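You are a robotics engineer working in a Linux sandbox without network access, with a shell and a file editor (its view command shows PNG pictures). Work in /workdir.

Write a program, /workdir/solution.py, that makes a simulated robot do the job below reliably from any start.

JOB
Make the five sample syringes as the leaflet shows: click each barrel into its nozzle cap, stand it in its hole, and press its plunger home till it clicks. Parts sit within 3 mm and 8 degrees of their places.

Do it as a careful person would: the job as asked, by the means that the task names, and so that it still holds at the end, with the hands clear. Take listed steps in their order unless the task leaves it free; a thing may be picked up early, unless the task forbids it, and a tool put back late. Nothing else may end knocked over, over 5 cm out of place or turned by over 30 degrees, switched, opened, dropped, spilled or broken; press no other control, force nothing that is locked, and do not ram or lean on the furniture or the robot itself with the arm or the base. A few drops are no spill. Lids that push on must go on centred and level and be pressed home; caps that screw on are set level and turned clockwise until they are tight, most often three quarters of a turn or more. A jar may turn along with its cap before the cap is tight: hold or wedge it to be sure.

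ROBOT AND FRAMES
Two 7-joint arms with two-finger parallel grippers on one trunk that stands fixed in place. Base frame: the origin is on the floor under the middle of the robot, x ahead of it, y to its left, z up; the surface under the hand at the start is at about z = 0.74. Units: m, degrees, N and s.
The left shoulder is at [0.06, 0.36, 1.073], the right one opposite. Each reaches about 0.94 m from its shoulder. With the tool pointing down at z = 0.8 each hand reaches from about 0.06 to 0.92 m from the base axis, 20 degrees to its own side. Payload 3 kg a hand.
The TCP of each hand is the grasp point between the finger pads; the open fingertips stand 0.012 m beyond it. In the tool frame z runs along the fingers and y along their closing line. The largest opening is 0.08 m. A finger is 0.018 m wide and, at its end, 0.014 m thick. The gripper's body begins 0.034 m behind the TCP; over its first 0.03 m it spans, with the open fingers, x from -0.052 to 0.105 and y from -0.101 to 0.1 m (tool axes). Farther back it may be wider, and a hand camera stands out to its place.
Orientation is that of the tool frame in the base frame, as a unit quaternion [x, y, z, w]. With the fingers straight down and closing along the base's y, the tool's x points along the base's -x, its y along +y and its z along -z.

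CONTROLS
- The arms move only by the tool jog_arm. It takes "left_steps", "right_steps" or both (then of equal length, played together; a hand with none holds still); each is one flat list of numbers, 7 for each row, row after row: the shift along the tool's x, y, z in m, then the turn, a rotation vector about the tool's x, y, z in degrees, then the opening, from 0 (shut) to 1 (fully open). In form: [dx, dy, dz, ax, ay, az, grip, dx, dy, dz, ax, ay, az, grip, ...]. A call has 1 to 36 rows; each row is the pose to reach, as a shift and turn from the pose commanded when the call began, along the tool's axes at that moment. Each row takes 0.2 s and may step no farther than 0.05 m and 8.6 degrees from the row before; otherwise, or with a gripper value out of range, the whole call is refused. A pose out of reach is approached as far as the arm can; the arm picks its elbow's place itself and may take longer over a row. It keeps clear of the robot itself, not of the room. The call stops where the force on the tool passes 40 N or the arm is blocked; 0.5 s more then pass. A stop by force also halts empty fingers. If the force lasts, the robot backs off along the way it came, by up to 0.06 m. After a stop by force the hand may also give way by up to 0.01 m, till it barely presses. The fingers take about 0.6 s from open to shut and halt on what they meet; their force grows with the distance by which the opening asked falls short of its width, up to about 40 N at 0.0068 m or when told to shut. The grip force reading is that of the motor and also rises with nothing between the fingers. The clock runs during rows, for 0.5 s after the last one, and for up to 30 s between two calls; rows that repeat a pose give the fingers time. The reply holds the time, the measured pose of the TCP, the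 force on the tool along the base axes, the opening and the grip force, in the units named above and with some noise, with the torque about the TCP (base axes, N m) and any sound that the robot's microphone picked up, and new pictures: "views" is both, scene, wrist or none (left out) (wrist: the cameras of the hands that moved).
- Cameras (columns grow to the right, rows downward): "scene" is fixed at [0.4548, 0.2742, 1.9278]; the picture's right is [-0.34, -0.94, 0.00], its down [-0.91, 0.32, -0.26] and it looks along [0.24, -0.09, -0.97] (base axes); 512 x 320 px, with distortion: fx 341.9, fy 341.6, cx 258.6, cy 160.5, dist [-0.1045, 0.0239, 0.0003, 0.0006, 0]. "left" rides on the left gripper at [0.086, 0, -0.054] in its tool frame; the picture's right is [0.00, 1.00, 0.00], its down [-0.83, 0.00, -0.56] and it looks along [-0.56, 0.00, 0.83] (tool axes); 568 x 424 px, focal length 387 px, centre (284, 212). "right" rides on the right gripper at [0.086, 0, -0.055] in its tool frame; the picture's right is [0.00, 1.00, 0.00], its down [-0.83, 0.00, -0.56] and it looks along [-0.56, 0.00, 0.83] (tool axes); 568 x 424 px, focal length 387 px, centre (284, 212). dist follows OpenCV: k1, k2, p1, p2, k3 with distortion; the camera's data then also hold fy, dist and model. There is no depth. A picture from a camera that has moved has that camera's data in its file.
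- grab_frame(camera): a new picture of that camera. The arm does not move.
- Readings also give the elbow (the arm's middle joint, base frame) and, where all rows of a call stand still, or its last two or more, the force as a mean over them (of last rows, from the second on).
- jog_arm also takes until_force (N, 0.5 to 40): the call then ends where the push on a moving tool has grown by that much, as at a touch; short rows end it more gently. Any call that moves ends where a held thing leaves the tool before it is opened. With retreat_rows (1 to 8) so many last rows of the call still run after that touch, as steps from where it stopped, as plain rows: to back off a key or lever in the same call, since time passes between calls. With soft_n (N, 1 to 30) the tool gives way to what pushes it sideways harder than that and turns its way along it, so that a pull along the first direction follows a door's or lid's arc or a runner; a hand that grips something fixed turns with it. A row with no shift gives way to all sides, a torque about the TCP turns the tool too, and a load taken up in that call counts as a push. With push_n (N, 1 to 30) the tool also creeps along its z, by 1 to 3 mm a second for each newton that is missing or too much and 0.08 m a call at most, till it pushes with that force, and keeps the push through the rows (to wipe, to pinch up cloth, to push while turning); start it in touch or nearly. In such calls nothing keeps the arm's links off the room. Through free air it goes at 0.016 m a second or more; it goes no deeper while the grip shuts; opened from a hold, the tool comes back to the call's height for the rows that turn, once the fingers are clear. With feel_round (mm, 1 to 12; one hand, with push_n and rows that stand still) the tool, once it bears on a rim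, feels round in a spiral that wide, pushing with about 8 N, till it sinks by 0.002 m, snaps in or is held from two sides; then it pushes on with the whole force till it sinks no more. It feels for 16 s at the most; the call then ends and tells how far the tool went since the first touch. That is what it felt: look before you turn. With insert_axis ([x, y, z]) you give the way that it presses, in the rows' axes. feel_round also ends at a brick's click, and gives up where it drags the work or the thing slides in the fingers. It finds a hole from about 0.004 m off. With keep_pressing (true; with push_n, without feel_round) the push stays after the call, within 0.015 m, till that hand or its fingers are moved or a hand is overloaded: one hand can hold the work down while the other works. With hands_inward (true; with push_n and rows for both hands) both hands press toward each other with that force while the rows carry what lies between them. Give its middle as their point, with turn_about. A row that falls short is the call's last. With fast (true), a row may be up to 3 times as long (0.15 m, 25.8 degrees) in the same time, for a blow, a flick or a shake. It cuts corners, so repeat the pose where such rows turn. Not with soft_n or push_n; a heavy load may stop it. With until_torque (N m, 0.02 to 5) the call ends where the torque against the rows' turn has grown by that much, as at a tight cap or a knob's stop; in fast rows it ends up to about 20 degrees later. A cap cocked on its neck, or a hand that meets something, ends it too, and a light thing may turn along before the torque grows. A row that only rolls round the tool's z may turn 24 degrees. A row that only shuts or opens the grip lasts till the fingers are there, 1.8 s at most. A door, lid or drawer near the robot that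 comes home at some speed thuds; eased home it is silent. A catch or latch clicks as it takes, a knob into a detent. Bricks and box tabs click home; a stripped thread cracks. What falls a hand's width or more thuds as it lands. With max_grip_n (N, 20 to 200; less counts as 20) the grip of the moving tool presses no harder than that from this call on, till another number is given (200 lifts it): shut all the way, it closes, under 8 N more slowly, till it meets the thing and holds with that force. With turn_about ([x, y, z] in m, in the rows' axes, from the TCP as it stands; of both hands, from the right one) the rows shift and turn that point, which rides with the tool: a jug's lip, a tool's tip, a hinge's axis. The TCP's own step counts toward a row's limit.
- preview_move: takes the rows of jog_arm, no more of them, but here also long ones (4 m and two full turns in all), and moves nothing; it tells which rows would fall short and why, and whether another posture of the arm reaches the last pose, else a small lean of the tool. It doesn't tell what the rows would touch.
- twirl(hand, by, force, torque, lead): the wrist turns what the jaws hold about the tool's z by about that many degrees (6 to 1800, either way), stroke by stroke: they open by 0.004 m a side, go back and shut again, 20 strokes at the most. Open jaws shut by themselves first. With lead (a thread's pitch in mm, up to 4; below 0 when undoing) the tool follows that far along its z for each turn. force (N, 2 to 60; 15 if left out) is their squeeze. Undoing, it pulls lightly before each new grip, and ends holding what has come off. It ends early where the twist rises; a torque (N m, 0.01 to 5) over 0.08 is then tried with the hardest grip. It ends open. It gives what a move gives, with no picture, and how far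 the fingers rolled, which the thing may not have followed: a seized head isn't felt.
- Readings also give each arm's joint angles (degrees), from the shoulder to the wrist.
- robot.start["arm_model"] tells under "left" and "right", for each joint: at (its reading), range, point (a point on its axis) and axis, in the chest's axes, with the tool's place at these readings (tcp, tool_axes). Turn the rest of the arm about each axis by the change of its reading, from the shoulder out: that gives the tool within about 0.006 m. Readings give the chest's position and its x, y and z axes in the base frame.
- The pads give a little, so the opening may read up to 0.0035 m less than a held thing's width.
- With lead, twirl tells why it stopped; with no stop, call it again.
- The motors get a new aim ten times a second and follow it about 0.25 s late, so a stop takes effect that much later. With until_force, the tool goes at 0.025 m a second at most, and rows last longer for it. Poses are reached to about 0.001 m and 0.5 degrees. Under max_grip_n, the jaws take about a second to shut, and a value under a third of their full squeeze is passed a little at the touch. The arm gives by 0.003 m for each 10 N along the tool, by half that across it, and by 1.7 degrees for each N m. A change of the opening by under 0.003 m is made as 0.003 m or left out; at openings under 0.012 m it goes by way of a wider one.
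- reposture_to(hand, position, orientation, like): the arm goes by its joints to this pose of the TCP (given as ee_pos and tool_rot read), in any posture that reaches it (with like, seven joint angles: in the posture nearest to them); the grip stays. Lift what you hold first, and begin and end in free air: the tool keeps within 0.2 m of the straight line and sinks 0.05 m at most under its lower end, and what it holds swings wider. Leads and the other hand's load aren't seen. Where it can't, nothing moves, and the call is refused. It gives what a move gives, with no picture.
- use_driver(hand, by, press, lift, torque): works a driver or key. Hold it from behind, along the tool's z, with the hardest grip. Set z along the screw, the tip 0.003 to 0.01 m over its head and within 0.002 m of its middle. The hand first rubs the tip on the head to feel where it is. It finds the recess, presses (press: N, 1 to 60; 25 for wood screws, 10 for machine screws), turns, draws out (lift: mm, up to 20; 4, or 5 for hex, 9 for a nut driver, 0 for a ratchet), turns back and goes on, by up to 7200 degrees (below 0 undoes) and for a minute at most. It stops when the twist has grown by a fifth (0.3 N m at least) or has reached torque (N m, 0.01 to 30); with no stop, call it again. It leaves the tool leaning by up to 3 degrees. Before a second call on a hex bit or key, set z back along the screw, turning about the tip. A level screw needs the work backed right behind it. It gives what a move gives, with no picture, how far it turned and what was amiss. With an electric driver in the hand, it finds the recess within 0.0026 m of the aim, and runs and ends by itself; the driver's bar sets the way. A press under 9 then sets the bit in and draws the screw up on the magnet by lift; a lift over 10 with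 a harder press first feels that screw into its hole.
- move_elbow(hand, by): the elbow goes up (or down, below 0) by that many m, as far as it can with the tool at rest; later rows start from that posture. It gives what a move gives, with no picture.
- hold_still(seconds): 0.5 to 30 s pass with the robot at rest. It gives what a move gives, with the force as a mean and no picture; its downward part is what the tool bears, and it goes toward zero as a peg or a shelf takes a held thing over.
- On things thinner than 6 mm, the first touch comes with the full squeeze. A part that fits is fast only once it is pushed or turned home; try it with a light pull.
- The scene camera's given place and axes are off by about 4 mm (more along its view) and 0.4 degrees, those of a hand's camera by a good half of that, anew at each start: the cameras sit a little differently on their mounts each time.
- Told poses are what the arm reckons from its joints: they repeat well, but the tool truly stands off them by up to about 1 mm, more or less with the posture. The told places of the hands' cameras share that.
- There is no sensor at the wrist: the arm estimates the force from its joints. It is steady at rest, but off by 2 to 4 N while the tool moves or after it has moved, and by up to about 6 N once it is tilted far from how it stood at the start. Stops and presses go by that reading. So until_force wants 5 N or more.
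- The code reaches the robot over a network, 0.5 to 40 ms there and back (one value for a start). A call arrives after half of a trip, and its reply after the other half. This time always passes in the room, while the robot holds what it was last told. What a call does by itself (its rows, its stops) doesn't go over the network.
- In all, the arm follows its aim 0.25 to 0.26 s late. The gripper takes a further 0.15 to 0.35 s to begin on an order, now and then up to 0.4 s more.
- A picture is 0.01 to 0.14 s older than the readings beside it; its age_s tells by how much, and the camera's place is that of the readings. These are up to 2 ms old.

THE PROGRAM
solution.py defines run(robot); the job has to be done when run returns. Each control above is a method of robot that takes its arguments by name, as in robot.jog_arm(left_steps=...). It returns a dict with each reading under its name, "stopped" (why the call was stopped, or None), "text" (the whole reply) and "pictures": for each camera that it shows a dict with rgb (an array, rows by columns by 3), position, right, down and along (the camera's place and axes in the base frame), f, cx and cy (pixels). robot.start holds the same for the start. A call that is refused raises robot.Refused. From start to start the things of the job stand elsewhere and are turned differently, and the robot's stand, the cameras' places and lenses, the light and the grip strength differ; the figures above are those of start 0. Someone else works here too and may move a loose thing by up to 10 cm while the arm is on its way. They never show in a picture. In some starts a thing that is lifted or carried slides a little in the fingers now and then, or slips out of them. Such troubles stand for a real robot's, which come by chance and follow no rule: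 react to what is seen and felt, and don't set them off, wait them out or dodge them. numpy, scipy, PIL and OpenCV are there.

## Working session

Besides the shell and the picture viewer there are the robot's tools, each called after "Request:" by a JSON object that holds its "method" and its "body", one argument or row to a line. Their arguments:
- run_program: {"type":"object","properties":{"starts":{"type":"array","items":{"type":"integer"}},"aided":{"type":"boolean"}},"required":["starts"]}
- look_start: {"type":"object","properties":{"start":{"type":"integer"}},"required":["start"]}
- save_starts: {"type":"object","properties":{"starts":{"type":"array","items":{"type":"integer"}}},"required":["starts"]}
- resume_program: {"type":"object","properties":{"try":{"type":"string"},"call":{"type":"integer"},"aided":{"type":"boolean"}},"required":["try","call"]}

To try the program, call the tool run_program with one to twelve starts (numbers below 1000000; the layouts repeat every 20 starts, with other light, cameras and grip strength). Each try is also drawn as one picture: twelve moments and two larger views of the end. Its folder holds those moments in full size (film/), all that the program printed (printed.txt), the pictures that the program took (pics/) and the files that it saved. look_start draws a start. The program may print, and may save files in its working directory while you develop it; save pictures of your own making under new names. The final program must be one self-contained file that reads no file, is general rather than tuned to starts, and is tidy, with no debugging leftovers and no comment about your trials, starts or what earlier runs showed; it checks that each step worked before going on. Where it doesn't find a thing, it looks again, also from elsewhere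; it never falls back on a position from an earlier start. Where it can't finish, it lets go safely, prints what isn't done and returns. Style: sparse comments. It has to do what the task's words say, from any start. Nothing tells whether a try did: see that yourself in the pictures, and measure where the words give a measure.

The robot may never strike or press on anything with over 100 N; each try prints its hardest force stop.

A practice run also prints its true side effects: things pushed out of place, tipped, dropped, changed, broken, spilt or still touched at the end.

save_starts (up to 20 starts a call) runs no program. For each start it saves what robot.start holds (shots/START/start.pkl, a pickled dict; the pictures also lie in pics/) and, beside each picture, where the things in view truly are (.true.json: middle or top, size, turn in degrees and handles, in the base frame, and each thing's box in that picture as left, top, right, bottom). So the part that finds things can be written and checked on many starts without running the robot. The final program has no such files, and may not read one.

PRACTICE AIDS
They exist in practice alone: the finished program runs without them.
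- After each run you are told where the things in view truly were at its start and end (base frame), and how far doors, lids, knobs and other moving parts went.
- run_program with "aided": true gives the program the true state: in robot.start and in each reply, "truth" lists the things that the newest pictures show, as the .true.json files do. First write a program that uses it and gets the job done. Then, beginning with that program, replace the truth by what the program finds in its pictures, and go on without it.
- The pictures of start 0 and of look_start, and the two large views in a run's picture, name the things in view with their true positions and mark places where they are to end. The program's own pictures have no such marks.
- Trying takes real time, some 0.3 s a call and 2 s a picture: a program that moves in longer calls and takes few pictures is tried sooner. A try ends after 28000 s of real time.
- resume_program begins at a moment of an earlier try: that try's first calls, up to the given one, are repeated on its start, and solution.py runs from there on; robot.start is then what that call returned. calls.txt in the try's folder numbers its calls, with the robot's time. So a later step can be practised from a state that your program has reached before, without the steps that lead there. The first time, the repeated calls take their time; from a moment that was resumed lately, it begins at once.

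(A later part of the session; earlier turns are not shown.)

```bash
cd /workdir; ls; wc -l src/*.py; cat src/a_model.py
```

```text
base.py
dev.py
e1.py
e2.py
e3.py
geo.py
meas.py
mont.py
mounts0.pkl
pics
runs
shots
solution.py
src
start0
summ.py
t1.py
tr.py
view
xb.py
  136 src/a_model.py
  233 src/b_vision.py
   60 src/c_arm.py
  429 total
"""Assembles five sample syringes with two arms, guided by the hand cameras."""
import copy
import itertools

import cv2
import numpy as np
from scipy.spatial import cKDTree
from scipy.spatial.transform import Rotation

MM = 1e-3
TABLE_Z = 0.74
UP = np.array([0.0, 0.0, 1.0])
HANDS = ("left", "right")
SIZES = ("5 ml", "10 ml", "20 ml", "30 ml", "60 ml")

# Surfaces: the five size colours come first. Each has a tint (RGB over its largest channel) and a brightness.
WHITE, GREY, DARK, HOLE, TABLE, PAPER, ROBOT = range(5, 12)
LOOKS = np.array([[1, .30, .31, .62], [.22, .47, 1, .65], [1, .83, .27, .75], [.35, 1, .58, .5], [1, .5, .22, .75],
                  [.93, .94, 1, .92], [.92, .92, 1, .5], [.88, .9, 1, .32], [.88, .9, 1, .08], [.54, .72, 1, .5],
                  [1, 1, .95, .5], [.95, .95, 1, .6]])

BARREL_L = np.array([78, 104, 110, 118, 136]) * MM
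BODY_R = np.array([7.2, 8.9, 11.0, 12.8, 15.3]) * MM
FLANGE_R = BODY_R + 4.9 * MM
NOZZLE_R = np.array([1.75, 2.35, 2.95, 3.55, 4.15]) * MM
NOZZLE_L = 12 * MM
CAP_R = np.array([5.85, 6.45, 7.05, 7.65, 8.3]) * MM
CAP_L = 26 * MM
PLUNGER_L = BARREL_L + 1 * MM
PISTON_R = BODY_R - 1.05 * MM
DISC_R = BODY_R + 3 * MM
PITCH = 54 * MM
RACK_H = 64 * MM


def unit(v):
    v = np.asarray(v, float)
    return v / np.maximum(np.linalg.norm(v, axis=-1, keepdims=True), 1e-12)


def turn(rotvec):
    return Rotation.from_rotvec(rotvec).as_matrix()


def about(axis, degrees):
    return turn(np.asarray(axis, float) * np.radians(degrees))


def heading(degrees):
    return np.array([np.cos(np.radians(degrees)), np.sin(np.radians(degrees)), 0.0])


def frame(z, x=None):
    z = unit(z)
    if x is None:
        x = np.eye(3)[np.argmin(abs(z))]
    x = unit(x - z * (z @ x))
    return np.column_stack([x, np.cross(z, x), z])


def pose(position=(0, 0, 0), rotation=None):
    T = np.eye(4)
    T[:3, 3] = position
    if rotation is not None:
        T[:3, :3] = rotation
    return T


def apply(T, points):
    return np.asarray(points) @ T[:3, :3].T + T[:3, 3]


def local(T, points):
    return (np.asarray(points) - T[:3, 3]) @ T[:3, :3]


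def shifted(T, shift):
    T = np.array(T)
    T[..., :3, 3] += shift
    return T


def box(low, high, surface=ROBOT):
    low, high = np.array(low) * MM, np.array(high) * MM
    return (low + high) / 2, (high - low) / 2, surface


class Thing:
    """A rigid body of rods along its z (z0, z1, radius, surface), boxes and holes (x, y, z, radius)."""

    def __init__(self, kind, size=None, rods=(), boxes=(), holes=()):
        self.kind, self.size = kind, size
        self.rods, self.boxes, self.holes = list(rods), list(boxes), list(holes)
        self.T = None
        self.hand = None

    def __str__(self):
        return self.kind if self.size is None else f"{SIZES[self.size]} {self.kind}"

    def at(self, T):
        other = copy.copy(self)
        other.T, other.hand = T, None
        return other

    def world(self, tools):
        return tools[self.hand] @ self.T if self.hand else self.T


def make_barrel(i):
    top, r = BARREL_L[i], BODY_R[i]
    return Thing("barrel", i, rods=[(0.3 * MM, 12.35 * MM, NOZZLE_R[i], WHITE), (12.35 * MM, top - 14.5 * MM, r, WHITE),
                                    (top - 14.5 * MM, top - 5.4 * MM, r, i), (top - 5.4 * MM, top - 3.5 * MM, r, WHITE),
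                                    (top - 3.5 * MM, top - 0.6 * MM, FLANGE_R[i], WHITE)])


def make_cap(i):
    return Thing("cap", i, rods=[(1.4 * MM, CAP_L - 0.2 * MM, CAP_R[i], i)], holes=[(0, 0, CAP_L - 1.15 * MM, CAP_R[i] - 3.65 * MM)])


def make_plunger(i):
    top = PLUNGER_L[i]
    return Thing("plunger", i, rods=[(1.6 * MM, 8 * MM, PISTON_R[i], i), (8 * MM, top - 3.5 * MM, 0.82 * PISTON_R[i], WHITE),
                                     (top - 3.5 * MM, top - 0.9 * MM, DISC_R[i], i)])


def make_rack():
    labels = [box((-30.1, 88 - 54 * i, 2), (-29, 128 - 54 * i, 18), i) for i in range(5)]
    posts = [box((-4.5, y - 4.5, 20), (4.5, y + 4.5, 67.5), ROBOT) for y in (-140, 140)]
    return Thing("rack", boxes=[box((-30, -150, 0), (30, 150, 20), GREY), box((-24, -150, 58), (24, 150, 64), GREY),
                                box((-15, -170, 0), (15, 170, 4), GREY)] + labels + posts,
                 holes=[(0, (2 - i) * PITCH, 17 * MM, CAP_R[i] + 0.53 * MM) for i in range(5)])


def make_holder(kind, length, width, height, radii):
    return Thing(kind, boxes=[box((-width / 2, -length / 2, 0), (width / 2, length / 2, height), DARK)],
                 holes=[(0, (k - 2) * PITCH, (height - 0.8) * MM, r) for k, r in enumerate(radii)])
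```

```bash
cd /workdir; cat src/b_vision.py; cat src/c_arm.py
```

```text
def features(rgb):
    top = np.maximum(rgb.max(-1, keepdims=True), 1.0)
    return np.concatenate([(rgb + 6) / (top + 6), 0.45 * np.log((top + 6) / 255)], -1)


NOMINAL = np.column_stack([LOOKS[:, :3], 0.45 * np.log(LOOKS[:, 3])])


class View:
    """A hand camera's picture with the tool poses at its time; `mounts` holds the cameras' corrections."""

    def __init__(self, hand, picture, tools, widths, mounts):
        self.hand, self.tools, self.widths, self.mounts = hand, tools, widths, mounts
        self.rgb = np.ascontiguousarray(picture["rgb"])
        self.f = picture["f"]
        self.centre = np.array([picture["cx"], picture["cy"]]) - 0.5
        axes = Rotation.from_matrix(np.column_stack([picture[k] for k in ("right", "down", "along")]))
        self.told = pose(picture["position"], axes.as_matrix())
        self.offset = np.zeros(3)

    @property
    def T(self):
        return shifted(self.told @ self.mounts[self.hand], self.offset)

    @property
    def eye(self):
        return self.T[:3, 3]

    def project(self, points):
        q = local(self.T, points)
        return q[..., :2] / np.maximum(q[..., 2:], 1e-3) * self.f + self.centre

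    def rays(self, uv):
        q = (np.asarray(uv, float) - self.centre) / self.f
        return unit(np.concatenate([q, np.ones_like(q[..., :1])], -1) @ self.T[:3, :3].T)

    def shows(self, uv, border=4):
        """Tells which pixels lie in the picture and clear of the camera's own fingers."""
        rows, columns = self.rgb.shape[:2]
        u, v = uv[..., 0], uv[..., 1]
        gap = self.widths[self.hand] / 2
        inner = (gap - 2.5 * MM) * self.f / 0.108 - border
        outer = (gap + 18 * MM) * self.f / 0.098 + border + 1.1 * np.maximum(v - 320, 0)
        aside = abs(u - self.centre[0])
        fingers = (v > 302 - border) & (aside > inner) & (aside < outer)
        return (u > border) & (u < columns - 1 - border) & (v > border) & (v < rows - 1 - border) & ~fingers


def sample(image, uv):
    flat = np.asarray(uv, np.float32).reshape(-1, 1, 2)
    parts = [cv2.remap(image, flat[k:k + 30000], None, cv2.INTER_LINEAR, borderMode=cv2.BORDER_REPLICATE)
             for k in range(0, len(flat), 30000)]
    return np.concatenate(parts).reshape(uv.shape[:-1] + image.shape[2:])


def cast(things, tools, eye, rays):
    """Returns, for each ray, the distance, the index of the thing (-1: the table) and the surface it meets."""
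    reach = np.where(rays[:, 2] < -1e-3, (TABLE_Z - 4 * MM - eye[2]) / np.minimum(rays[:, 2], -1e-3), 9.0)
    owner, surface = np.full(len(rays), -1), np.full(len(rays), TABLE)
    for k, thing in enumerate(things):
        T = thing.world(tools)
        o, d = local(T, eye), rays @ T[:3, :3]
        d = np.where(abs(d) < 1e-9, 1e-9, d)
        spans = []
        if thing.rods:
            a, b = (d[:, :2] ** 2).sum(1), d[:, :2] @ o[:2]
        for z0, z1, r, s in thing.rods:
            square = b * b - a * (o[:2] @ o[:2] - r * r)
            if square.max(initial=-1) > 0:
                root = np.where(square > 0, np.sqrt(abs(square)), -1)
                t0, t1 = (z0 - o[2]) / d[:, 2], (z1 - o[2]) / d[:, 2]
                spans.append((np.maximum((-b - root) / a, np.minimum(t0, t1)),
                              np.minimum((root - b) / a, np.maximum(t0, t1)), s))
        for centre, half, s in thing.boxes:
            middle, extent = (centre - o) / d, half / abs(d)
            spans.append(((middle - extent).max(1), (middle + extent).min(1), s))
        for enter, leave, s in spans:
            hit = (enter < leave) & (enter > 0) & (enter < reach)
            reach[hit], owner[hit], surface[hit] = enter[hit], k, s
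    return reach, owner, surface


def outline(thing, eye, step):
    """Points on the thing's edges and silhouette as seen from `eye` (all in its frame): point, tangent, tag."""
    rows = []

    def add(points, tangents, tag):
        rows.append(np.column_stack([points, np.broadcast_to(tangents, points.shape), np.full(len(points), tag)]))

    def line(a, b, tag, inset, spacing):
        length = np.linalg.norm(b - a)
        t = np.linspace(inset, length - inset, max(1, int(length / spacing))) / length
        add(a + t[:, None] * (b - a), unit(b - a), tag)

    def circle(centre, r, tag):
        a = np.linspace(0, 2 * np.pi, max(10, int(2 * np.pi * r / step)), endpoint=False)
        radial = np.column_stack([np.cos(a), np.sin(a), 0 * a])
        add(centre + r * radial, np.cross(UP, radial), tag)

    away, bearing = np.hypot(*eye[:2]), np.degrees(np.arctan2(eye[1], eye[0]))
    for k, (z0, z1, r, s) in enumerate(thing.rods):
        if thing.kind == "plunger" and s == WHITE:
            continue
        circle(UP * z0, r, 10 * k)
        circle(UP * z1, r, 10 * k + 1)
        if away > r and z1 - z0 > 2.8 * MM:
            for side in (1, -1):
                radial = r * heading(bearing + side * np.degrees(np.arccos(r / away)))
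                line(radial + UP * z0, radial + UP * z1, 10 * k + 2, 1.3 * MM, step)
    for k, (centre, half, _) in enumerate(thing.boxes):
        for axis, a, b in itertools.product(range(3), (1, -1), (1, -1)):
            if half[axis] > 2.5 * MM:
                line(centre + half * np.roll([-1, a, b], axis), centre + half * np.roll([1, a, b], axis), 100 + k,
                     1.5 * MM, step * (3 if half[axis] > 0.05 else 1))
    for k, (x, y, z, r) in enumerate(thing.holes):
        if eye[2] > z + 0.3 * np.hypot(eye[0] - x, eye[1] - y):
            circle(np.array([x, y, z]), r, -1 - k)
    rows = np.vstack(rows)
    return rows[:, :3], rows[:, 3:6], rows[:, 6].astype(int)


def match_edges(view, thing, others, reach):
    """Finds the thing's visible edges within `reach` pixels of where its pose puts them."""
    T, eye = thing.world(view.tools), view.eye
    distance = max(np.linalg.norm(T[:3, 3] - eye), 0.1)
    own, tangents, tags = outline(thing, local(T, eye), 3.5 * distance / view.f)
    points = apply(T, own)
    uv = view.project(points)
    keep = view.shows(uv, reach + 2)
    if not keep.any():
        return None
    own, points, tangents, tags, uv = own[keep], points[keep], tangents[keep] @ T[:3, :3].T, tags[keep], uv[keep]
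    along = unit(view.project(points + 1e-4 * tangents) - uv)
    normal = along[:, ::-1] * [1, -1]
    scene = [thing] + [o for o in others if o is not thing]
    depth, owner, surface = (x.reshape(4, -1) for x in cast(
        scene, view.tools, eye, view.rays(np.vstack([uv + t * normal for t in (-0.5, 0.5, -2, 2)]))))
    span = np.linalg.norm(points - eye, axis=1)
    hidden = (depth[:2] < span - np.where(owner[:2] == 0, 0.02, 0.002)).any(0) | (depth[:2] < span - 0.003).all(0)
    for k in np.unique(tags[tags < 0]):
        rim = tags == k
        inward = ((view.project(apply(T, thing.holes[-1 - k][:3])) - uv[rim]) * normal[rim]).sum(1) > 0
        for side in (0, 2):
            surface[side + inward, np.flatnonzero(rim)] = HOLE
    contrast = NOMINAL[surface[1]] - NOMINAL[surface[0]]
    contrast[tags < 0, :3] = 0
    keep = (~hidden & (owner[:2] == 0).any(0) & (np.linalg.norm(contrast, axis=1) > 0.15)
            & (surface[:2] == surface[2:]).all(0) & (surface != ROBOT).all(0))
    if not keep.any():
        return None
    own, tags, uv, along, normal, contrast = (x[keep] for x in (own, tags, uv, along, normal, contrast))
    surface = surface[:2, keep]

    t = np.arange(-2 * int(reach) - 6, 2 * int(reach) + 7) / 2
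    grid = uv[:, None, None] + t[:, None, None] * normal[:, None, None] + np.array([-1, 0, 1])[:, None] * along[:, None, None]
    rgb = sample(view.rgb.astype(np.float32), grid).mean(2)
    look = features(rgb)
    before, after = (look[:, 1:-11] + look[:, 3:-9]) / 2, (look[:, 9:-3] + look[:, 11:-1]) / 2
    strength = np.einsum("ntk,nk->nt", look[:, 8:-4] - look[:, 4:-8] + after - before, unit(contrast)) / 2
    stray = sum(((side[..., :3] - NOMINAL[s, None, :3]) ** 2).sum(-1) * (s <= WHITE)[:, None]
                for side, s in zip((before, after), surface))
    merit = strength * np.exp(-stray / 0.5) * np.exp(-0.35 * (t[6:-6] / reach) ** 2)
    rows, best = np.arange(len(uv)), merit.argmax(1)
    found = (merit[rows, best] > 0.07) & (best > 0) & (best < merit.shape[1] - 1)
    near = rgb[rows[:, None], best[:, None] + np.arange(13)]
    level = np.einsum("ntk,nk->nt", near, unit(near[:, 9:12].mean(1) - near[:, 1:4].mean(1)))
    slope = level[:, 2:] - level[:, :-2]
    peak = 2 + slope[:, 2:-2].argmax(1)
    weight = np.maximum(slope - 0.4 * slope[rows, peak, None], 0) * (abs(np.arange(11) - peak[:, None]) <= 3) + 1e-9
    shift = t[6 + best] + ((weight * np.arange(11)).sum(1) / weight.sum(1) - 5) / 2
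    bright = np.clip((near[:, 9:12].mean((1, 2)) - near[:, 1:4].mean((1, 2))) / 100, -1, 1)
    return dict(own=own[found], normal=normal[found], uv=(uv + shift[:, None] * normal)[found], tags=tags[found],
                weight=np.minimum(merit[rows, best] / 0.25, 1)[found], bright=bright[found], expected=len(uv))


def fit(free, views, others=(), reaches=(6, 3, 2), mounts=None, drift=0.0):
    """Fits poses to the edges in the views.

    `free` maps each thing to the spread allowed for its shift and turn along the base axes (the tool's if it is
    held); `mounts` does so for the cameras, and `drift` lets each view shift. Returns, for each thing, the share
    of its expected edge that was met in each view, and how much was expected.
    """
    things = list(free)
    hands = sorted({v.hand for v in views}) if mounts is not None else []
    first_view = 6 * len(things) + 6 * len(hands)
    spread = np.concatenate([free[t] for t in things] + [mounts] * len(hands) + [[drift] * 3 + [0.3]] * len(views)) + 1e-7
    total = np.zeros(len(spread))
    for reach in reaches:
        matches = [(i, j, match_edges(v, t, others, reach)) for i, t in enumerate(things) for j, v in enumerate(views)]
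        matches = [m for m in matches if m[2]]
        for scale in (reach / 2, reach / 3, reach / 4, reach / 4):
            H, g = np.diag(spread ** -2.0), total / spread ** 2
            for i, j, m in matches:
                thing, view = things[i], views[j]
                T, C = thing.world(view.tools), view.T
                points = apply(T, m["own"])
                q = local(C, points)
                at = first_view + 4 * j
                m["miss"] = ((view.project(points) - m["uv"]) * m["normal"]).sum(1) + total[at + 3] * m["bright"]
                pull = view.f / q[:, 2:] * np.column_stack([m["normal"], -(m["normal"] * q[:, :2]).sum(1) / q[:, 2]])
                push = pull @ C[:3, :3].T
                m["push"] = push @ T[:3, :3]
                axes = view.tools[thing.hand][:3, :3] if thing.hand else np.eye(3)
                J = [push @ axes, np.cross(points - apply(T, middle(thing)), push) @ axes, -push, m["bright"]]
                index = [*range(6 * i, 6 * i + 6), *range(at, at + 4)]
                if hands:
                    J += [-pull, -np.cross(q, pull)]
                    start = 6 * (len(things) + hands.index(view.hand))
                    index += range(start, start + 6)
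                J = np.column_stack(J)
                w = m["weight"] / (1 + (m["miss"] / scale) ** 2) ** 2 / 0.8 ** 2
                H[np.ix_(index, index)] += J.T @ (J * w[:, None])
                g[index] += J.T @ (w * m["miss"])
            step = -spread * np.linalg.solve(H * np.outer(spread, spread), g * spread)
            total += step
            for thing, s in zip(things, step[:6 * len(things)].reshape(-1, 6)):
                pivot = apply(thing.T, middle(thing))
                thing.T = pose(pivot + s[:3], turn(s[3:])) @ shifted(thing.T, -pivot)
            for hand, s in zip(hands, step[6 * len(things):first_view].reshape(-1, 6)):
                views[0].mounts[hand] = views[0].mounts[hand] @ pose(s[:3], turn(s[3:]))
            for view, s in zip(views, step[first_view:].reshape(-1, 4)):
                view.offset = view.offset + s[:3]
    met = {t: np.zeros((2, len(views))) for t in things}
    for i, j, m in matches:
        met[things[i]][:, j] = (abs(m["miss"]) < 1).sum(), m["expected"]
    fit.matches = matches
    return met


def middle(thing):
    return UP * (thing.rods[0][0] + thing.rods[-1][1]) / 2 if thing.rods else np.zeros(3)


DOWN = frame(-UP, np.array([-1.0, 0, 0]))
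CAMERA = pose([0.0855, 0, -0.0545], frame([-0.562, 0, 0.827], np.array([0, 1.0, 0])))


class Chain:
    """An arm's kinematics for many postures at once; angles in degrees."""

    def __init__(self, model, chest):
        self.home, self.range = np.array(model["at"]), np.array(model["range"])
        self.points, self.axes = apply(chest, model["point"]), unit(model["axis"]) @ chest[:3, :3].T
        self.tool = chest @ pose(model["tcp"], Rotation.from_matrix(np.transpose(model["tool_axes"])).as_matrix())
        self.skew = np.array([np.cross(np.eye(3), a) for a in self.axes])

    def forward(self, q):
        angles = np.radians(np.atleast_2d(q) - self.home)[:, :, None, None]
        n = len(angles)
        R, p = np.broadcast_to(np.eye(3), (n, 3, 3)), np.zeros((n, 3))
        points, axes = np.empty((n, 7, 3)), np.empty((n, 7, 3))
        for j, K in enumerate(self.skew):
            points[:, j], axes[:, j] = R @ self.points[j] + p, R @ self.axes[j]
            R = R @ (np.eye(3) + np.sin(angles[:, j]) * K + (1 - np.cos(angles[:, j])) * (K @ K))
            p = points[:, j] - R @ self.points[j]
        T = np.tile(np.eye(4), (n, 1, 1))
        T[:, :3, :3], T[:, :3, 3] = R, p
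        return T @ self.tool, points, axes

    def solve(self, targets, seeds, margin=4, rounds=30):
        """Returns postures near the seeds, and which of them reach their targets."""
        targets = np.reshape(targets, (-1, 4, 4))
        low, high = self.range[:, 0] + margin, self.range[:, 1] - margin
        q = np.clip(np.broadcast_to(seeds, (len(targets), 7)), low, high)
        for k in range(rounds):
            T, points, axes = self.forward(q)
            twist = Rotation.from_matrix(targets[:, :3, :3] @ T[:, :3, :3].transpose(0, 2, 1)).as_rotvec()
            error = np.hstack([targets[:, :3, 3] - T[:, :3, 3], 0.25 * twist])
            J = np.concatenate([np.cross(axes, T[:, None, :3, 3] - points), 0.25 * axes], 2)
            relax = np.maximum(low + 20 - q, 0) - np.maximum(q - high + 20, 0)
            relax[:, 2] -= 0.3 * q[:, 2]
            relax = np.radians(relax) * 0.6 * (k < rounds - 6)
            A = J.transpose(0, 2, 1) @ J + 1e-4 * np.eye(6)
            rest = error - np.einsum("njk,nj->nk", J, relax)
            step = np.degrees(relax + (J @ np.linalg.solve(A, rest[..., None]))[..., 0])
            q = np.clip(q + step / np.maximum(abs(step).max(1, keepdims=True) / 25, 1), low, high)
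        return q, np.linalg.norm(error, axis=1) < 0.5 * MM

    def postures(self, targets):
        """Solves each target from several seeds; returns arrays by target and seed."""
        targets = np.reshape(targets, (-1, 4, 4))
        seeds = np.tile([0, 25, 0, 100, 0, 55, self.range[6].mean()], (3, 1))
        seeds[:, 6] += [-110, 0, 110]
        q, good = self.solve(np.repeat(targets, 3, 0), np.tile(seeds, (len(targets), 1)))
        return q.reshape(-1, 3, 7), good.reshape(-1, 3)


def aimed(target, distance, azimuth, elevation):
    """The tool pose whose camera looks at the target along that azimuth, that far below the level."""
    along = heading(azimuth) * np.cos(np.radians(elevation)) - UP * np.sin(np.radians(elevation))
    return pose(target - distance * along, frame(along, heading(azimuth + 90))) @ np.linalg.inv(CAMERA)
```

```bash
cd /workdir; cat dev.py tr.py mont.py xb.py e3.py meas.py; ls runs runs/006*
```

```text
import glob,pickle,time
for _f in sorted(glob.glob('/workdir/src/*.py')): exec(compile(open(_f).read(),_f,'exec'))
np.set_printoptions(precision=4,suppress=True,linewidth=170)
def loadview(f,mounts,hand=None):
    d=pickle.load(open(f,'rb')); l=d['last']
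    tools={h:pose(l[h+'_ee_pos'],Rotation.from_quat(l[h+'_tool_rot']).as_matrix()) for h in HANDS}
    hand=min(HANDS,key=lambda h:np.linalg.norm(apply(tools[h],[.086,0,-.054])-d['pic']['position']))
    v=View(hand,d['pic'],tools,{h:l[h+'_width'] for h in HANDS},mounts); v.truth=d.get('truth'); v.name=f.split('/')[-1]
    return v
def draw(view,things,others=(),S=2,reach=2,crop=None):
    im=cv2.resize(view.rgb[:,:,::-1],None,fx=S,fy=S,interpolation=cv2.INTER_CUBIC)
    for t in things:
        m=match_edges(view,t,others,reach)
        if not m: continue
        P=view.project(apply(t.world(view.tools),m['own']))
        for a,b in zip(P,m['uv']):
            cv2.circle(im,tuple(((b+.5)*S).astype(int)),1,(0,255,0) if np.linalg.norm(a-b)<1 else (255,0,255),-1)
            cv2.circle(im,tuple(((a+.5)*S).astype(int)),0,(0,0,255),-1)
    return im
def grid(ims,cols,out):
    H=max(i.shape[0] for i in ims);W=max(i.shape[1] for i in ims)
    ims=[cv2.copyMakeBorder(i,0,H-i.shape[0],0,W-i.shape[1],0) for i in ims]
    while len(ims)%cols: ims.append(ims[0]*0)
    cv2.imwrite('/workdir/view/'+out,np.vstack([np.hstack(ims[i:i+cols]) for i in range(0,len(ims),cols)]))
import json,pickle,numpy as np
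def things(s):
    th={}
    for c in ('scene','left','right'):
        d=json.load(open(f'shots/{s}/pics/000_{c}.true.json'))
        for t in d['things']:
            th[(t['name'],tuple(t['size']))]=t
    return [th[k] for k in sorted(th)]
if __name__=='__main__':
    R={}
    for s in range(20):
        T=things(s)
        n=sum(1 for t in T if 'holder' not in t['name'])
        print(s,n,[(t['name'],t['centre'],t['yaw']) for t in T if t['name'] not in('plunger','nozzle cap') and 'millil' not in t['name']])
        for t in T:
            k='barrel' if 'millil' in t['name'] else t['name']
            R.setdefault(k,[]).append(t['centre'])
            if (k=='barrel' and not 85<=t['tilt']<=88) or (k!='barrel' and t['tilt']!=0) or (k=='plunger' and (t['foot_top_z'][0]!=0.74)!=(t['size'][0]==0.024)): print('    ODD',t)
    for k,v in R.items(): print(k,np.min(v,0),np.max(v,0))
import sys,pickle,cv2,numpy as np
def load(f):
    if f.endswith('.pkl'): return np.ascontiguousarray(pickle.load(open(f,'rb'))['pic']['rgb'][:,:,::-1])
    return cv2.imread(f)
out,cols,sc=sys.argv[1],int(sys.argv[2]),float(sys.argv[3])
ims=[]
for f in sys.argv[4:]:
    im=cv2.resize(load(f),None,fx=sc,fy=sc,interpolation=cv2.INTER_CUBIC if sc>1 else cv2.INTER_AREA)
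    cv2.putText(im,f.split('/')[-1],(5,18),0,0.55,(0,255,255),1); ims.append(im)
H=max(i.shape[0] for i in ims);W=max(i.shape[1] for i in ims)
ims=[cv2.copyMakeBorder(i,0,H-i.shape[0],0,W-i.shape[1],0) for i in ims]
while len(ims)%cols: ims.append(ims[0]*0)
cv2.imwrite(out,np.vstack([np.hstack(ims[i:i+cols]) for i in range(0,len(ims),cols)]))
import pickle,time
np.set_printoptions(precision=4,suppress=True,linewidth=170)
class X:
    def __init__(s,robot):
        s.r=robot;s.last=robot.start;s.grip={h:min(1,s.last[h+'_width']/.08) for h in HANDS}
        s.mounts={'left':pose(np.array([1.2094,2.2776,-0.991])*MM,turn(np.radians([0.0774,0.084,0.4976]))),'right':pose(np.array([-0.5042,-0.9341,-0.3308])*MM,turn(np.radians([-0.1817,0.0671,0.1016])))}
        if 'arm_model' in robot.start: s.chain={h:Chain(robot.start['arm_model'][h],pose(robot.start['chest position'])) for h in HANDS}
        s.n=0
    def T(s,h): return pose(s.last[h+'_ee_pos'],Rotation.from_quat(s.last[h+'_tool_rot']).as_matrix())
    def log(s,h,tag):
        l=s.last
        ex={k:v for k,v in l.items() if not k.startswith(('left','right','chest','stopped in','stops')) and k not in('pictures','truth','text','clock') and v is not None}
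        print(tag,h[0],l['clock'],l[h+'_ee_pos'],'F',l[h+'_ft_force'],'w',l[h+'_width'],l[h+'_grip_force'],np.round(l[h+'_joint angles']).astype(int),ex)
    def go(s,h,T):
        q,g=s.chain[h].postures(T);q=q[0][g[0]]
        q=q[np.argmin(abs(q-s.last[h+'_joint angles']).sum(1))]
        try: s.last=s.r.reposture_to(hand=h,position=T[:3,3].tolist(),orientation=Rotation.from_matrix(T[:3,:3]).as_quat().tolist(),like=q.tolist())
        except s.r.Refused as e: print('REFUSED',e); return s.jog(h,T)
        s.log(h,'go %s %s'%(q.round().astype(int),((s.T(h)-T)[:3,3]*1e3).round(1)))
    def jog(s,h,T=None,d=None,w=None,step=.03,hold=0,tag='jog',**kw):
        T0=s.T(h); T=T0 if T is None else T
        if d is not None: T=shifted(T,d)
        if w is not None: s.grip[h]=w/.08
        D=np.linalg.inv(T0)@T; d=D[:3,3]; a=Rotation.from_matrix(D[:3,:3]).as_rotvec(degrees=True)
        n=int(max(1,np.ceil(np.linalg.norm(d)/step),np.ceil(np.linalg.norm(a)/8)))
        rows=[[*(d*i/n),*(a*i/n),s.grip[h]] for i in range(1,n+1)]; rows+=[rows[-1]]*hold
        s.last=s.r.jog_arm(**{h+'_steps':[float(x) for r in rows for x in r]},**kw); s.log(h,tag)
    def pic(s,h,name):
        s.last=s.r.hold_still(seconds=0.5)
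        r=s.r.grab_frame(camera=h); c=r['pictures'][h]
        pickle.dump({'pic':c,'last':{k:v for k,v in s.last.items() if k!='pictures'},'truth':r.get('truth')},open(name+'.pkl','wb'))
        s.truth=r.get('truth')
        return View(h,c,{k:s.T(k) for k in HANDS},{k:s.last[k+'_width'] for k in HANDS},s.mounts)
    def tell(s,*sz):
        for t in s.truth:
            if t['size'][0] in sz: print('   TRUE',t['name'],t['centre'],t['tilt'],t['foot_top_z'],t['size'])
FREE=[.003]*3+[.05]*3
def show(t,met,tools=None):
    print('  FIT',t,t.T[:3,3],t.T[:3,2],(met[t][0]/np.maximum(met[t][1],1)).round(2),met[t][1])
def run(robot):
    x=X(robot); i=3
    rack=make_rack(); rack.T=pose([.7802,.0993,.74])
    cap=make_cap(i); cap.T=pose([.6685,.3702,.74])
    b=make_barrel(i); d=unit(heading(-34)+UP*.047); b.T=pose(np.array([.6201,.4722,.7555])-d*BARREL_L[i]/2,frame(d))
    x.go('left',aimed(np.array([.62,.472,.755]),.22,0,70)); v=x.pic('left','p0')
    met=fit({b:[.002,.002,.0005,.02,.02,.02]},[v]); show(b,met)
    n=-b.T[:3,2]; up=unit(UP-n*n[2]); R=frame(-up,n); G=pose(apply(b.T,[0,0,.06])-R[:,2]*.0035,R)
    x.go('left',shifted(G,UP*.1)); x.jog('left',G,w=.038,hold=2); x.jog('left',w=0,hold=1)
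    rel=np.linalg.inv(x.T('left'))@b.T
    x.jog('left',d=UP*.04); G2=pose([.59,.48,G[2,3]],about(UP,-56)@R); x.jog('left',shifted(G2,UP*.04)); x.pic('left','q0'); x.jog('left',G2,step=.01,hold=1); x.jog('left',w=.04,hold=1)
    b.T=x.T('left')@rel; x.jog('left',d=UP*.08); v=x.pic('left','q1'); print(b.T[:3,3],b.T[:3,2])
    met=fit({b:[.004,.004,.0005,.04,.04,.04]},[v],reaches=(12,6,3,2)); show(b,met)
    n=-b.T[:3,2]; up=unit(UP-n*n[2]); c=np.cos(np.pi/4)
    R=frame(c*n-c*up,c*n+c*up); G=pose(apply(b.T,[0,0,BARREL_L[i]-.026])-R[:,2]*.0035,R)
    x.go('left',shifted(G,UP*.1)); x.jog('left',G,w=.038,hold=2); x.pic('left','p1')
    x.jog('left',w=0,hold=1); b.T=np.linalg.inv(x.T('left'))@b.T; b.hand='left'; print(b.T[:3,3],b.T[:3,2])
    x.jog('left',d=UP*.17); v=x.pic('left','p2'); met=fit({b:FREE},[v],reaches=(12,6,3,2)); show(b,met)
    def goal(part,h,tip,az):
        ax=part.T[:3,2]; A=frame(ax,np.array([0,1.,0])); R=frame(UP,heading(az+90))@A.T
        return pose(tip-R@part.T[:3,3],R)
    top=apply(cap.T,UP*CAP_L)
    x.go('left',goal(b,'left',top+UP*.08,-35)); x.jog('left',goal(b,'left',top+UP*.008,-35),hold=2)
    v0=x.pic('left','p3')
    x.go('right',aimed(top+UP*.03,.36,20,30)); v1=x.pic('right','p4')
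    x.go('right',aimed(top+UP*.03,.32,70,30)); v2=x.pic('right','p5')
    for vs in([v0],[v1],[v2],[v1,v2],[v0,v1,v2]):
        met=fit({b:FREE,cap:[.002,.002,0,0,0,0]},vs,[b,cap],drift=.0003); show(b,met); show(cap,met)
    top=apply(cap.T,UP*CAP_L)
    x.jog('left',goal(b,'left',top+UP*.003,-35),hold=2); x.pic('right','p6')
    x.jog('left',d=-UP*.02,step=.001,until_force=6,tag='touch'); x.pic('right','p7');x.tell(.016,.035)
    for k in range(12):
        x.jog('left',d=-UP*.001,hold=2,tag='push')
        if x.last['left_ft_force'][2]>28: break
    print(x.last['text'])
    v=x.pic('right','p8');x.tell(.016,.035)
    x.jog('left',d=UP*.03,step=.005); v1=x.pic('right','p9');x.tell(.016,.035); v0=x.pic('left','p10')
    met=fit({b:FREE},[v0,v1],reaches=(12,6,3,2)); show(b,met)
    x.jog('left',d=UP*.08)
    hole=apply(rack.T,[0,(2-i)*PITCH,RACK_H])
    x.go('right',pose([.5,-.3,1.05],DOWN))
    x.go('left',goal(b,'left',hole+UP*.06,-40)); x.jog('left',goal(b,'left',hole+UP*.022,-40),hold=2)
    x.go('right',aimed(hole+UP*.03,.36,50,40)); v1=x.pic('right','p11'); v0=x.pic('left','p12')
    met=fit({b:FREE,rack:[0]*6},[v0,v1],[b,rack],drift=.0003); show(b,met)
    x.jog('left',goal(b,'left',hole+UP*.02,-40),hold=2)
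    x.jog('left',d=-UP*.07,step=.002,until_force=6,tag='touch'); x.pic('right','p13');x.tell(.016,.035)
    print('tip',b.world({'left':x.T('left')})[:3,3])
    x.jog('left',w=.042,hold=1); x.jog('left',d=-x.T('left')[:3,2]*.1); x.pic('right','p14');x.tell(.016,.035)
    x.go('left',pose([.55,.35,1.05],DOWN))
    p=make_plunger(i); p.T=pose([.7929,-.3636,.74])
    G=pose(apply(p.T,UP*(PLUNGER_L[i]-.013)),DOWN)
    x.go('right',shifted(G,UP*.1)); x.jog('right',G,w=.042,hold=2); x.pic('right','p15')
    x.jog('right',w=0,hold=1); p.T=np.linalg.inv(x.T('right'))@p.T; p.hand='right'; print(p.T[:3,3],p.T[:3,2])
    x.jog('right',d=UP*.19); v=x.pic('right','p16');x.tell(.032); met=fit({p:FREE},[v],reaches=(12,6,3,2)); show(p,met)
    x.go('right',goal(p,'right',hole+UP*.1,20))
    x.go('left',aimed(hole+UP*.08,.32,-60,25)); v1=x.pic('left','p17'); v0=x.pic('right','p18')
from dev import *
mounts={h:np.eye(4) for h in HANDS}
V=[loadview(f'runs/004_start0/L{i}.pkl',mounts) for i in range(18)]+[loadview(f'runs/004_start0/R{i}.pkl',mounts) for i in range(13)]
V+=[loadview(f'runs/003_start0/a{i}.pkl',mounts) for i in range(3,9)]
rack=make_rack(); rack.T=pose([.78,.1,.74])
ch=make_holder('cap holder',260,70,18,CAP_R[[1,4,0,2,3]]+.0006); ch.T=pose([.65,.1,.74])
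bh=make_holder('barrel holder',270,60,36,BODY_R[[2,0,4,3,1]]+.0009); bh.T=pose([.73,.435,.74])
ph=make_holder('plunger holder',270,60,34,PISTON_R[[1,3,4,0,2]]+.0009); ph.T=pose([.846,-.171,.74],about(UP,-18))
TH=[rack,ch,bh,ph]
for i,p in enumerate([(.841,.318),(.879,.041),(.592,.132),(.668,.371),(.71,-.102)]):
    t=make_cap(i);t.T=pose([*p,.74]);TH.append(t)
for i,p in enumerate([(.715,-.141,.74),(.812,-.274,.748),(.606,-.224,.74),(.793,-.363,.74),(.724,-.016,.74)]):
    t=make_plunger(i);t.T=pose(p);TH.append(t)
for i,(c,a) in enumerate([([.716,.069,.749],87),([.653,.678,.751],144),([.865,.469,.753],-68),([.62,.473,.755],-34),([.672,.616,.757],-24)]):
    t=make_barrel(i);d=unit(heading(a)+UP*.005/(BARREL_L[i]-.014));t.T=pose(np.array(c)-d*BARREL_L[i]/2,frame(d));TH.append(t)
def fr(s): return {t:[s,s,.002,.02,.02,.02] if t.kind=='barrel' else [s,s,0,0,0,.01] for t in TH}
t0=time.time()
fit(fr(.0005),V,TH,(10,5),mounts=[.003]*3+[.005]*3)
met=fit(fr(.003),V,TH,(3,2),mounts=[.003]*3+[.005]*3,drift=.0004)
print(time.time()-t0)
for h in HANDS: print(h,mounts[h][:3,3]*1e3,Rotation.from_matrix(mounts[h][:3,:3]).as_rotvec(degrees=True))
O=np.array([v.offset for v in V])*1e3
print('offs',O[:18].mean(0),O[:18].std(0),O[18:31].mean(0),O[18:31].std(0),abs(O).max(0))
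for i,t in enumerate(TH):
    M=[m for a,j,m in fit.matches if a==i]
    own,push,miss,tags,w=(np.concatenate([m[k] for m in M]) for k in('own','push','miss','tags','weight'))
    print(t,apply(t.T,middle(t)),'%.2f'%(met[t][0].sum()/met[t][1].sum()),'mad %.2f'%np.median(abs(miss)))
    cols=[];nm=[];cur=[]
    rad=(unit(own*[1,1,0])*push).sum(1)
    for k,r in enumerate(t.rods):
        cols+=[push[:,2]*(tags==10*k),push[:,2]*(tags==10*k+1),rad*(tags//10==k)];nm+=[f'| z0','z1','r'];cur+=list(r[:3])
    for k,(c,h,s) in enumerate(t.boxes):
        for a in range(3):
            for sg in(-1,1):
                if k>2 and a==0: continue
                cols.append(push[:,a]*(tags==100+k)*(abs(own[:,a]-c[a]-sg*h[a])<1e-6));nm.append(('| ' if sg<0 and a==(k>2) else '')+'xyz'[a]);cur.append(c[a]+sg*h[a])
    for k,hh in enumerate(t.holes):
        s=tags==-1-k
        cols+=[push[:,1]*s,push[:,2]*s,(unit((own-hh[:3])*[1,1,0])*push).sum(1)*s];nm+=['| hy','hz','hr'];cur+=list(hh[1:])
    J=np.array(cols).T; x=np.zeros(len(cur))
    for it in range(8):
        ww=w/(1+((miss+J@x)/.7)**2); H=J.T@(J*ww[:,None])+np.eye(len(x))/.002**2
        x=-np.linalg.solve(H,J.T@(ww*miss))
    sd=np.sqrt(np.diag(np.linalg.inv(H)))
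    print('     ',' '.join(f'{n} {1e3*(c+d):.2f}' if e<.0005 else n+' -' for n,c,d,e in zip(nm,cur,x,sd)))

print(O.T.round(1))
import geo
def cam(v): T=v.T; return dict(position=T[:3,3],right=T[:3,0],down=T[:3,1],along=T[:3,2],f=v.f,cx=284,cy=212,rgb=v.rgb)
a=geo.ortho(cam(V[3]),apply(rack.T,[-.03,-.16,.063]),[0,1,0],[1,0,0],1600,300,.0002)
b=np.hstack([draw(V[k],[rack],TH,1.41)[:480,:800] for k in (5,6)])
grid([a,b],1,'m.png')
pickle.dump(mounts,open('mounts0.pkl','wb'))
runs:
002_start1
003_start0
004_start0
005_start0
006_start0

runs/006_start0:
calls.txt
film
film.png
p0.pkl
p1.pkl
p10.pkl
p11.pkl
p12.pkl
p13.pkl
p14.pkl
p15.pkl
p16.pkl
p2.pkl
p3.pkl
p4.pkl
p5.pkl
p6.pkl
p7.pkl
p8.pkl
p9.pkl
pics
printed.txt
q0.pkl
q1.pkl
solution.py
```

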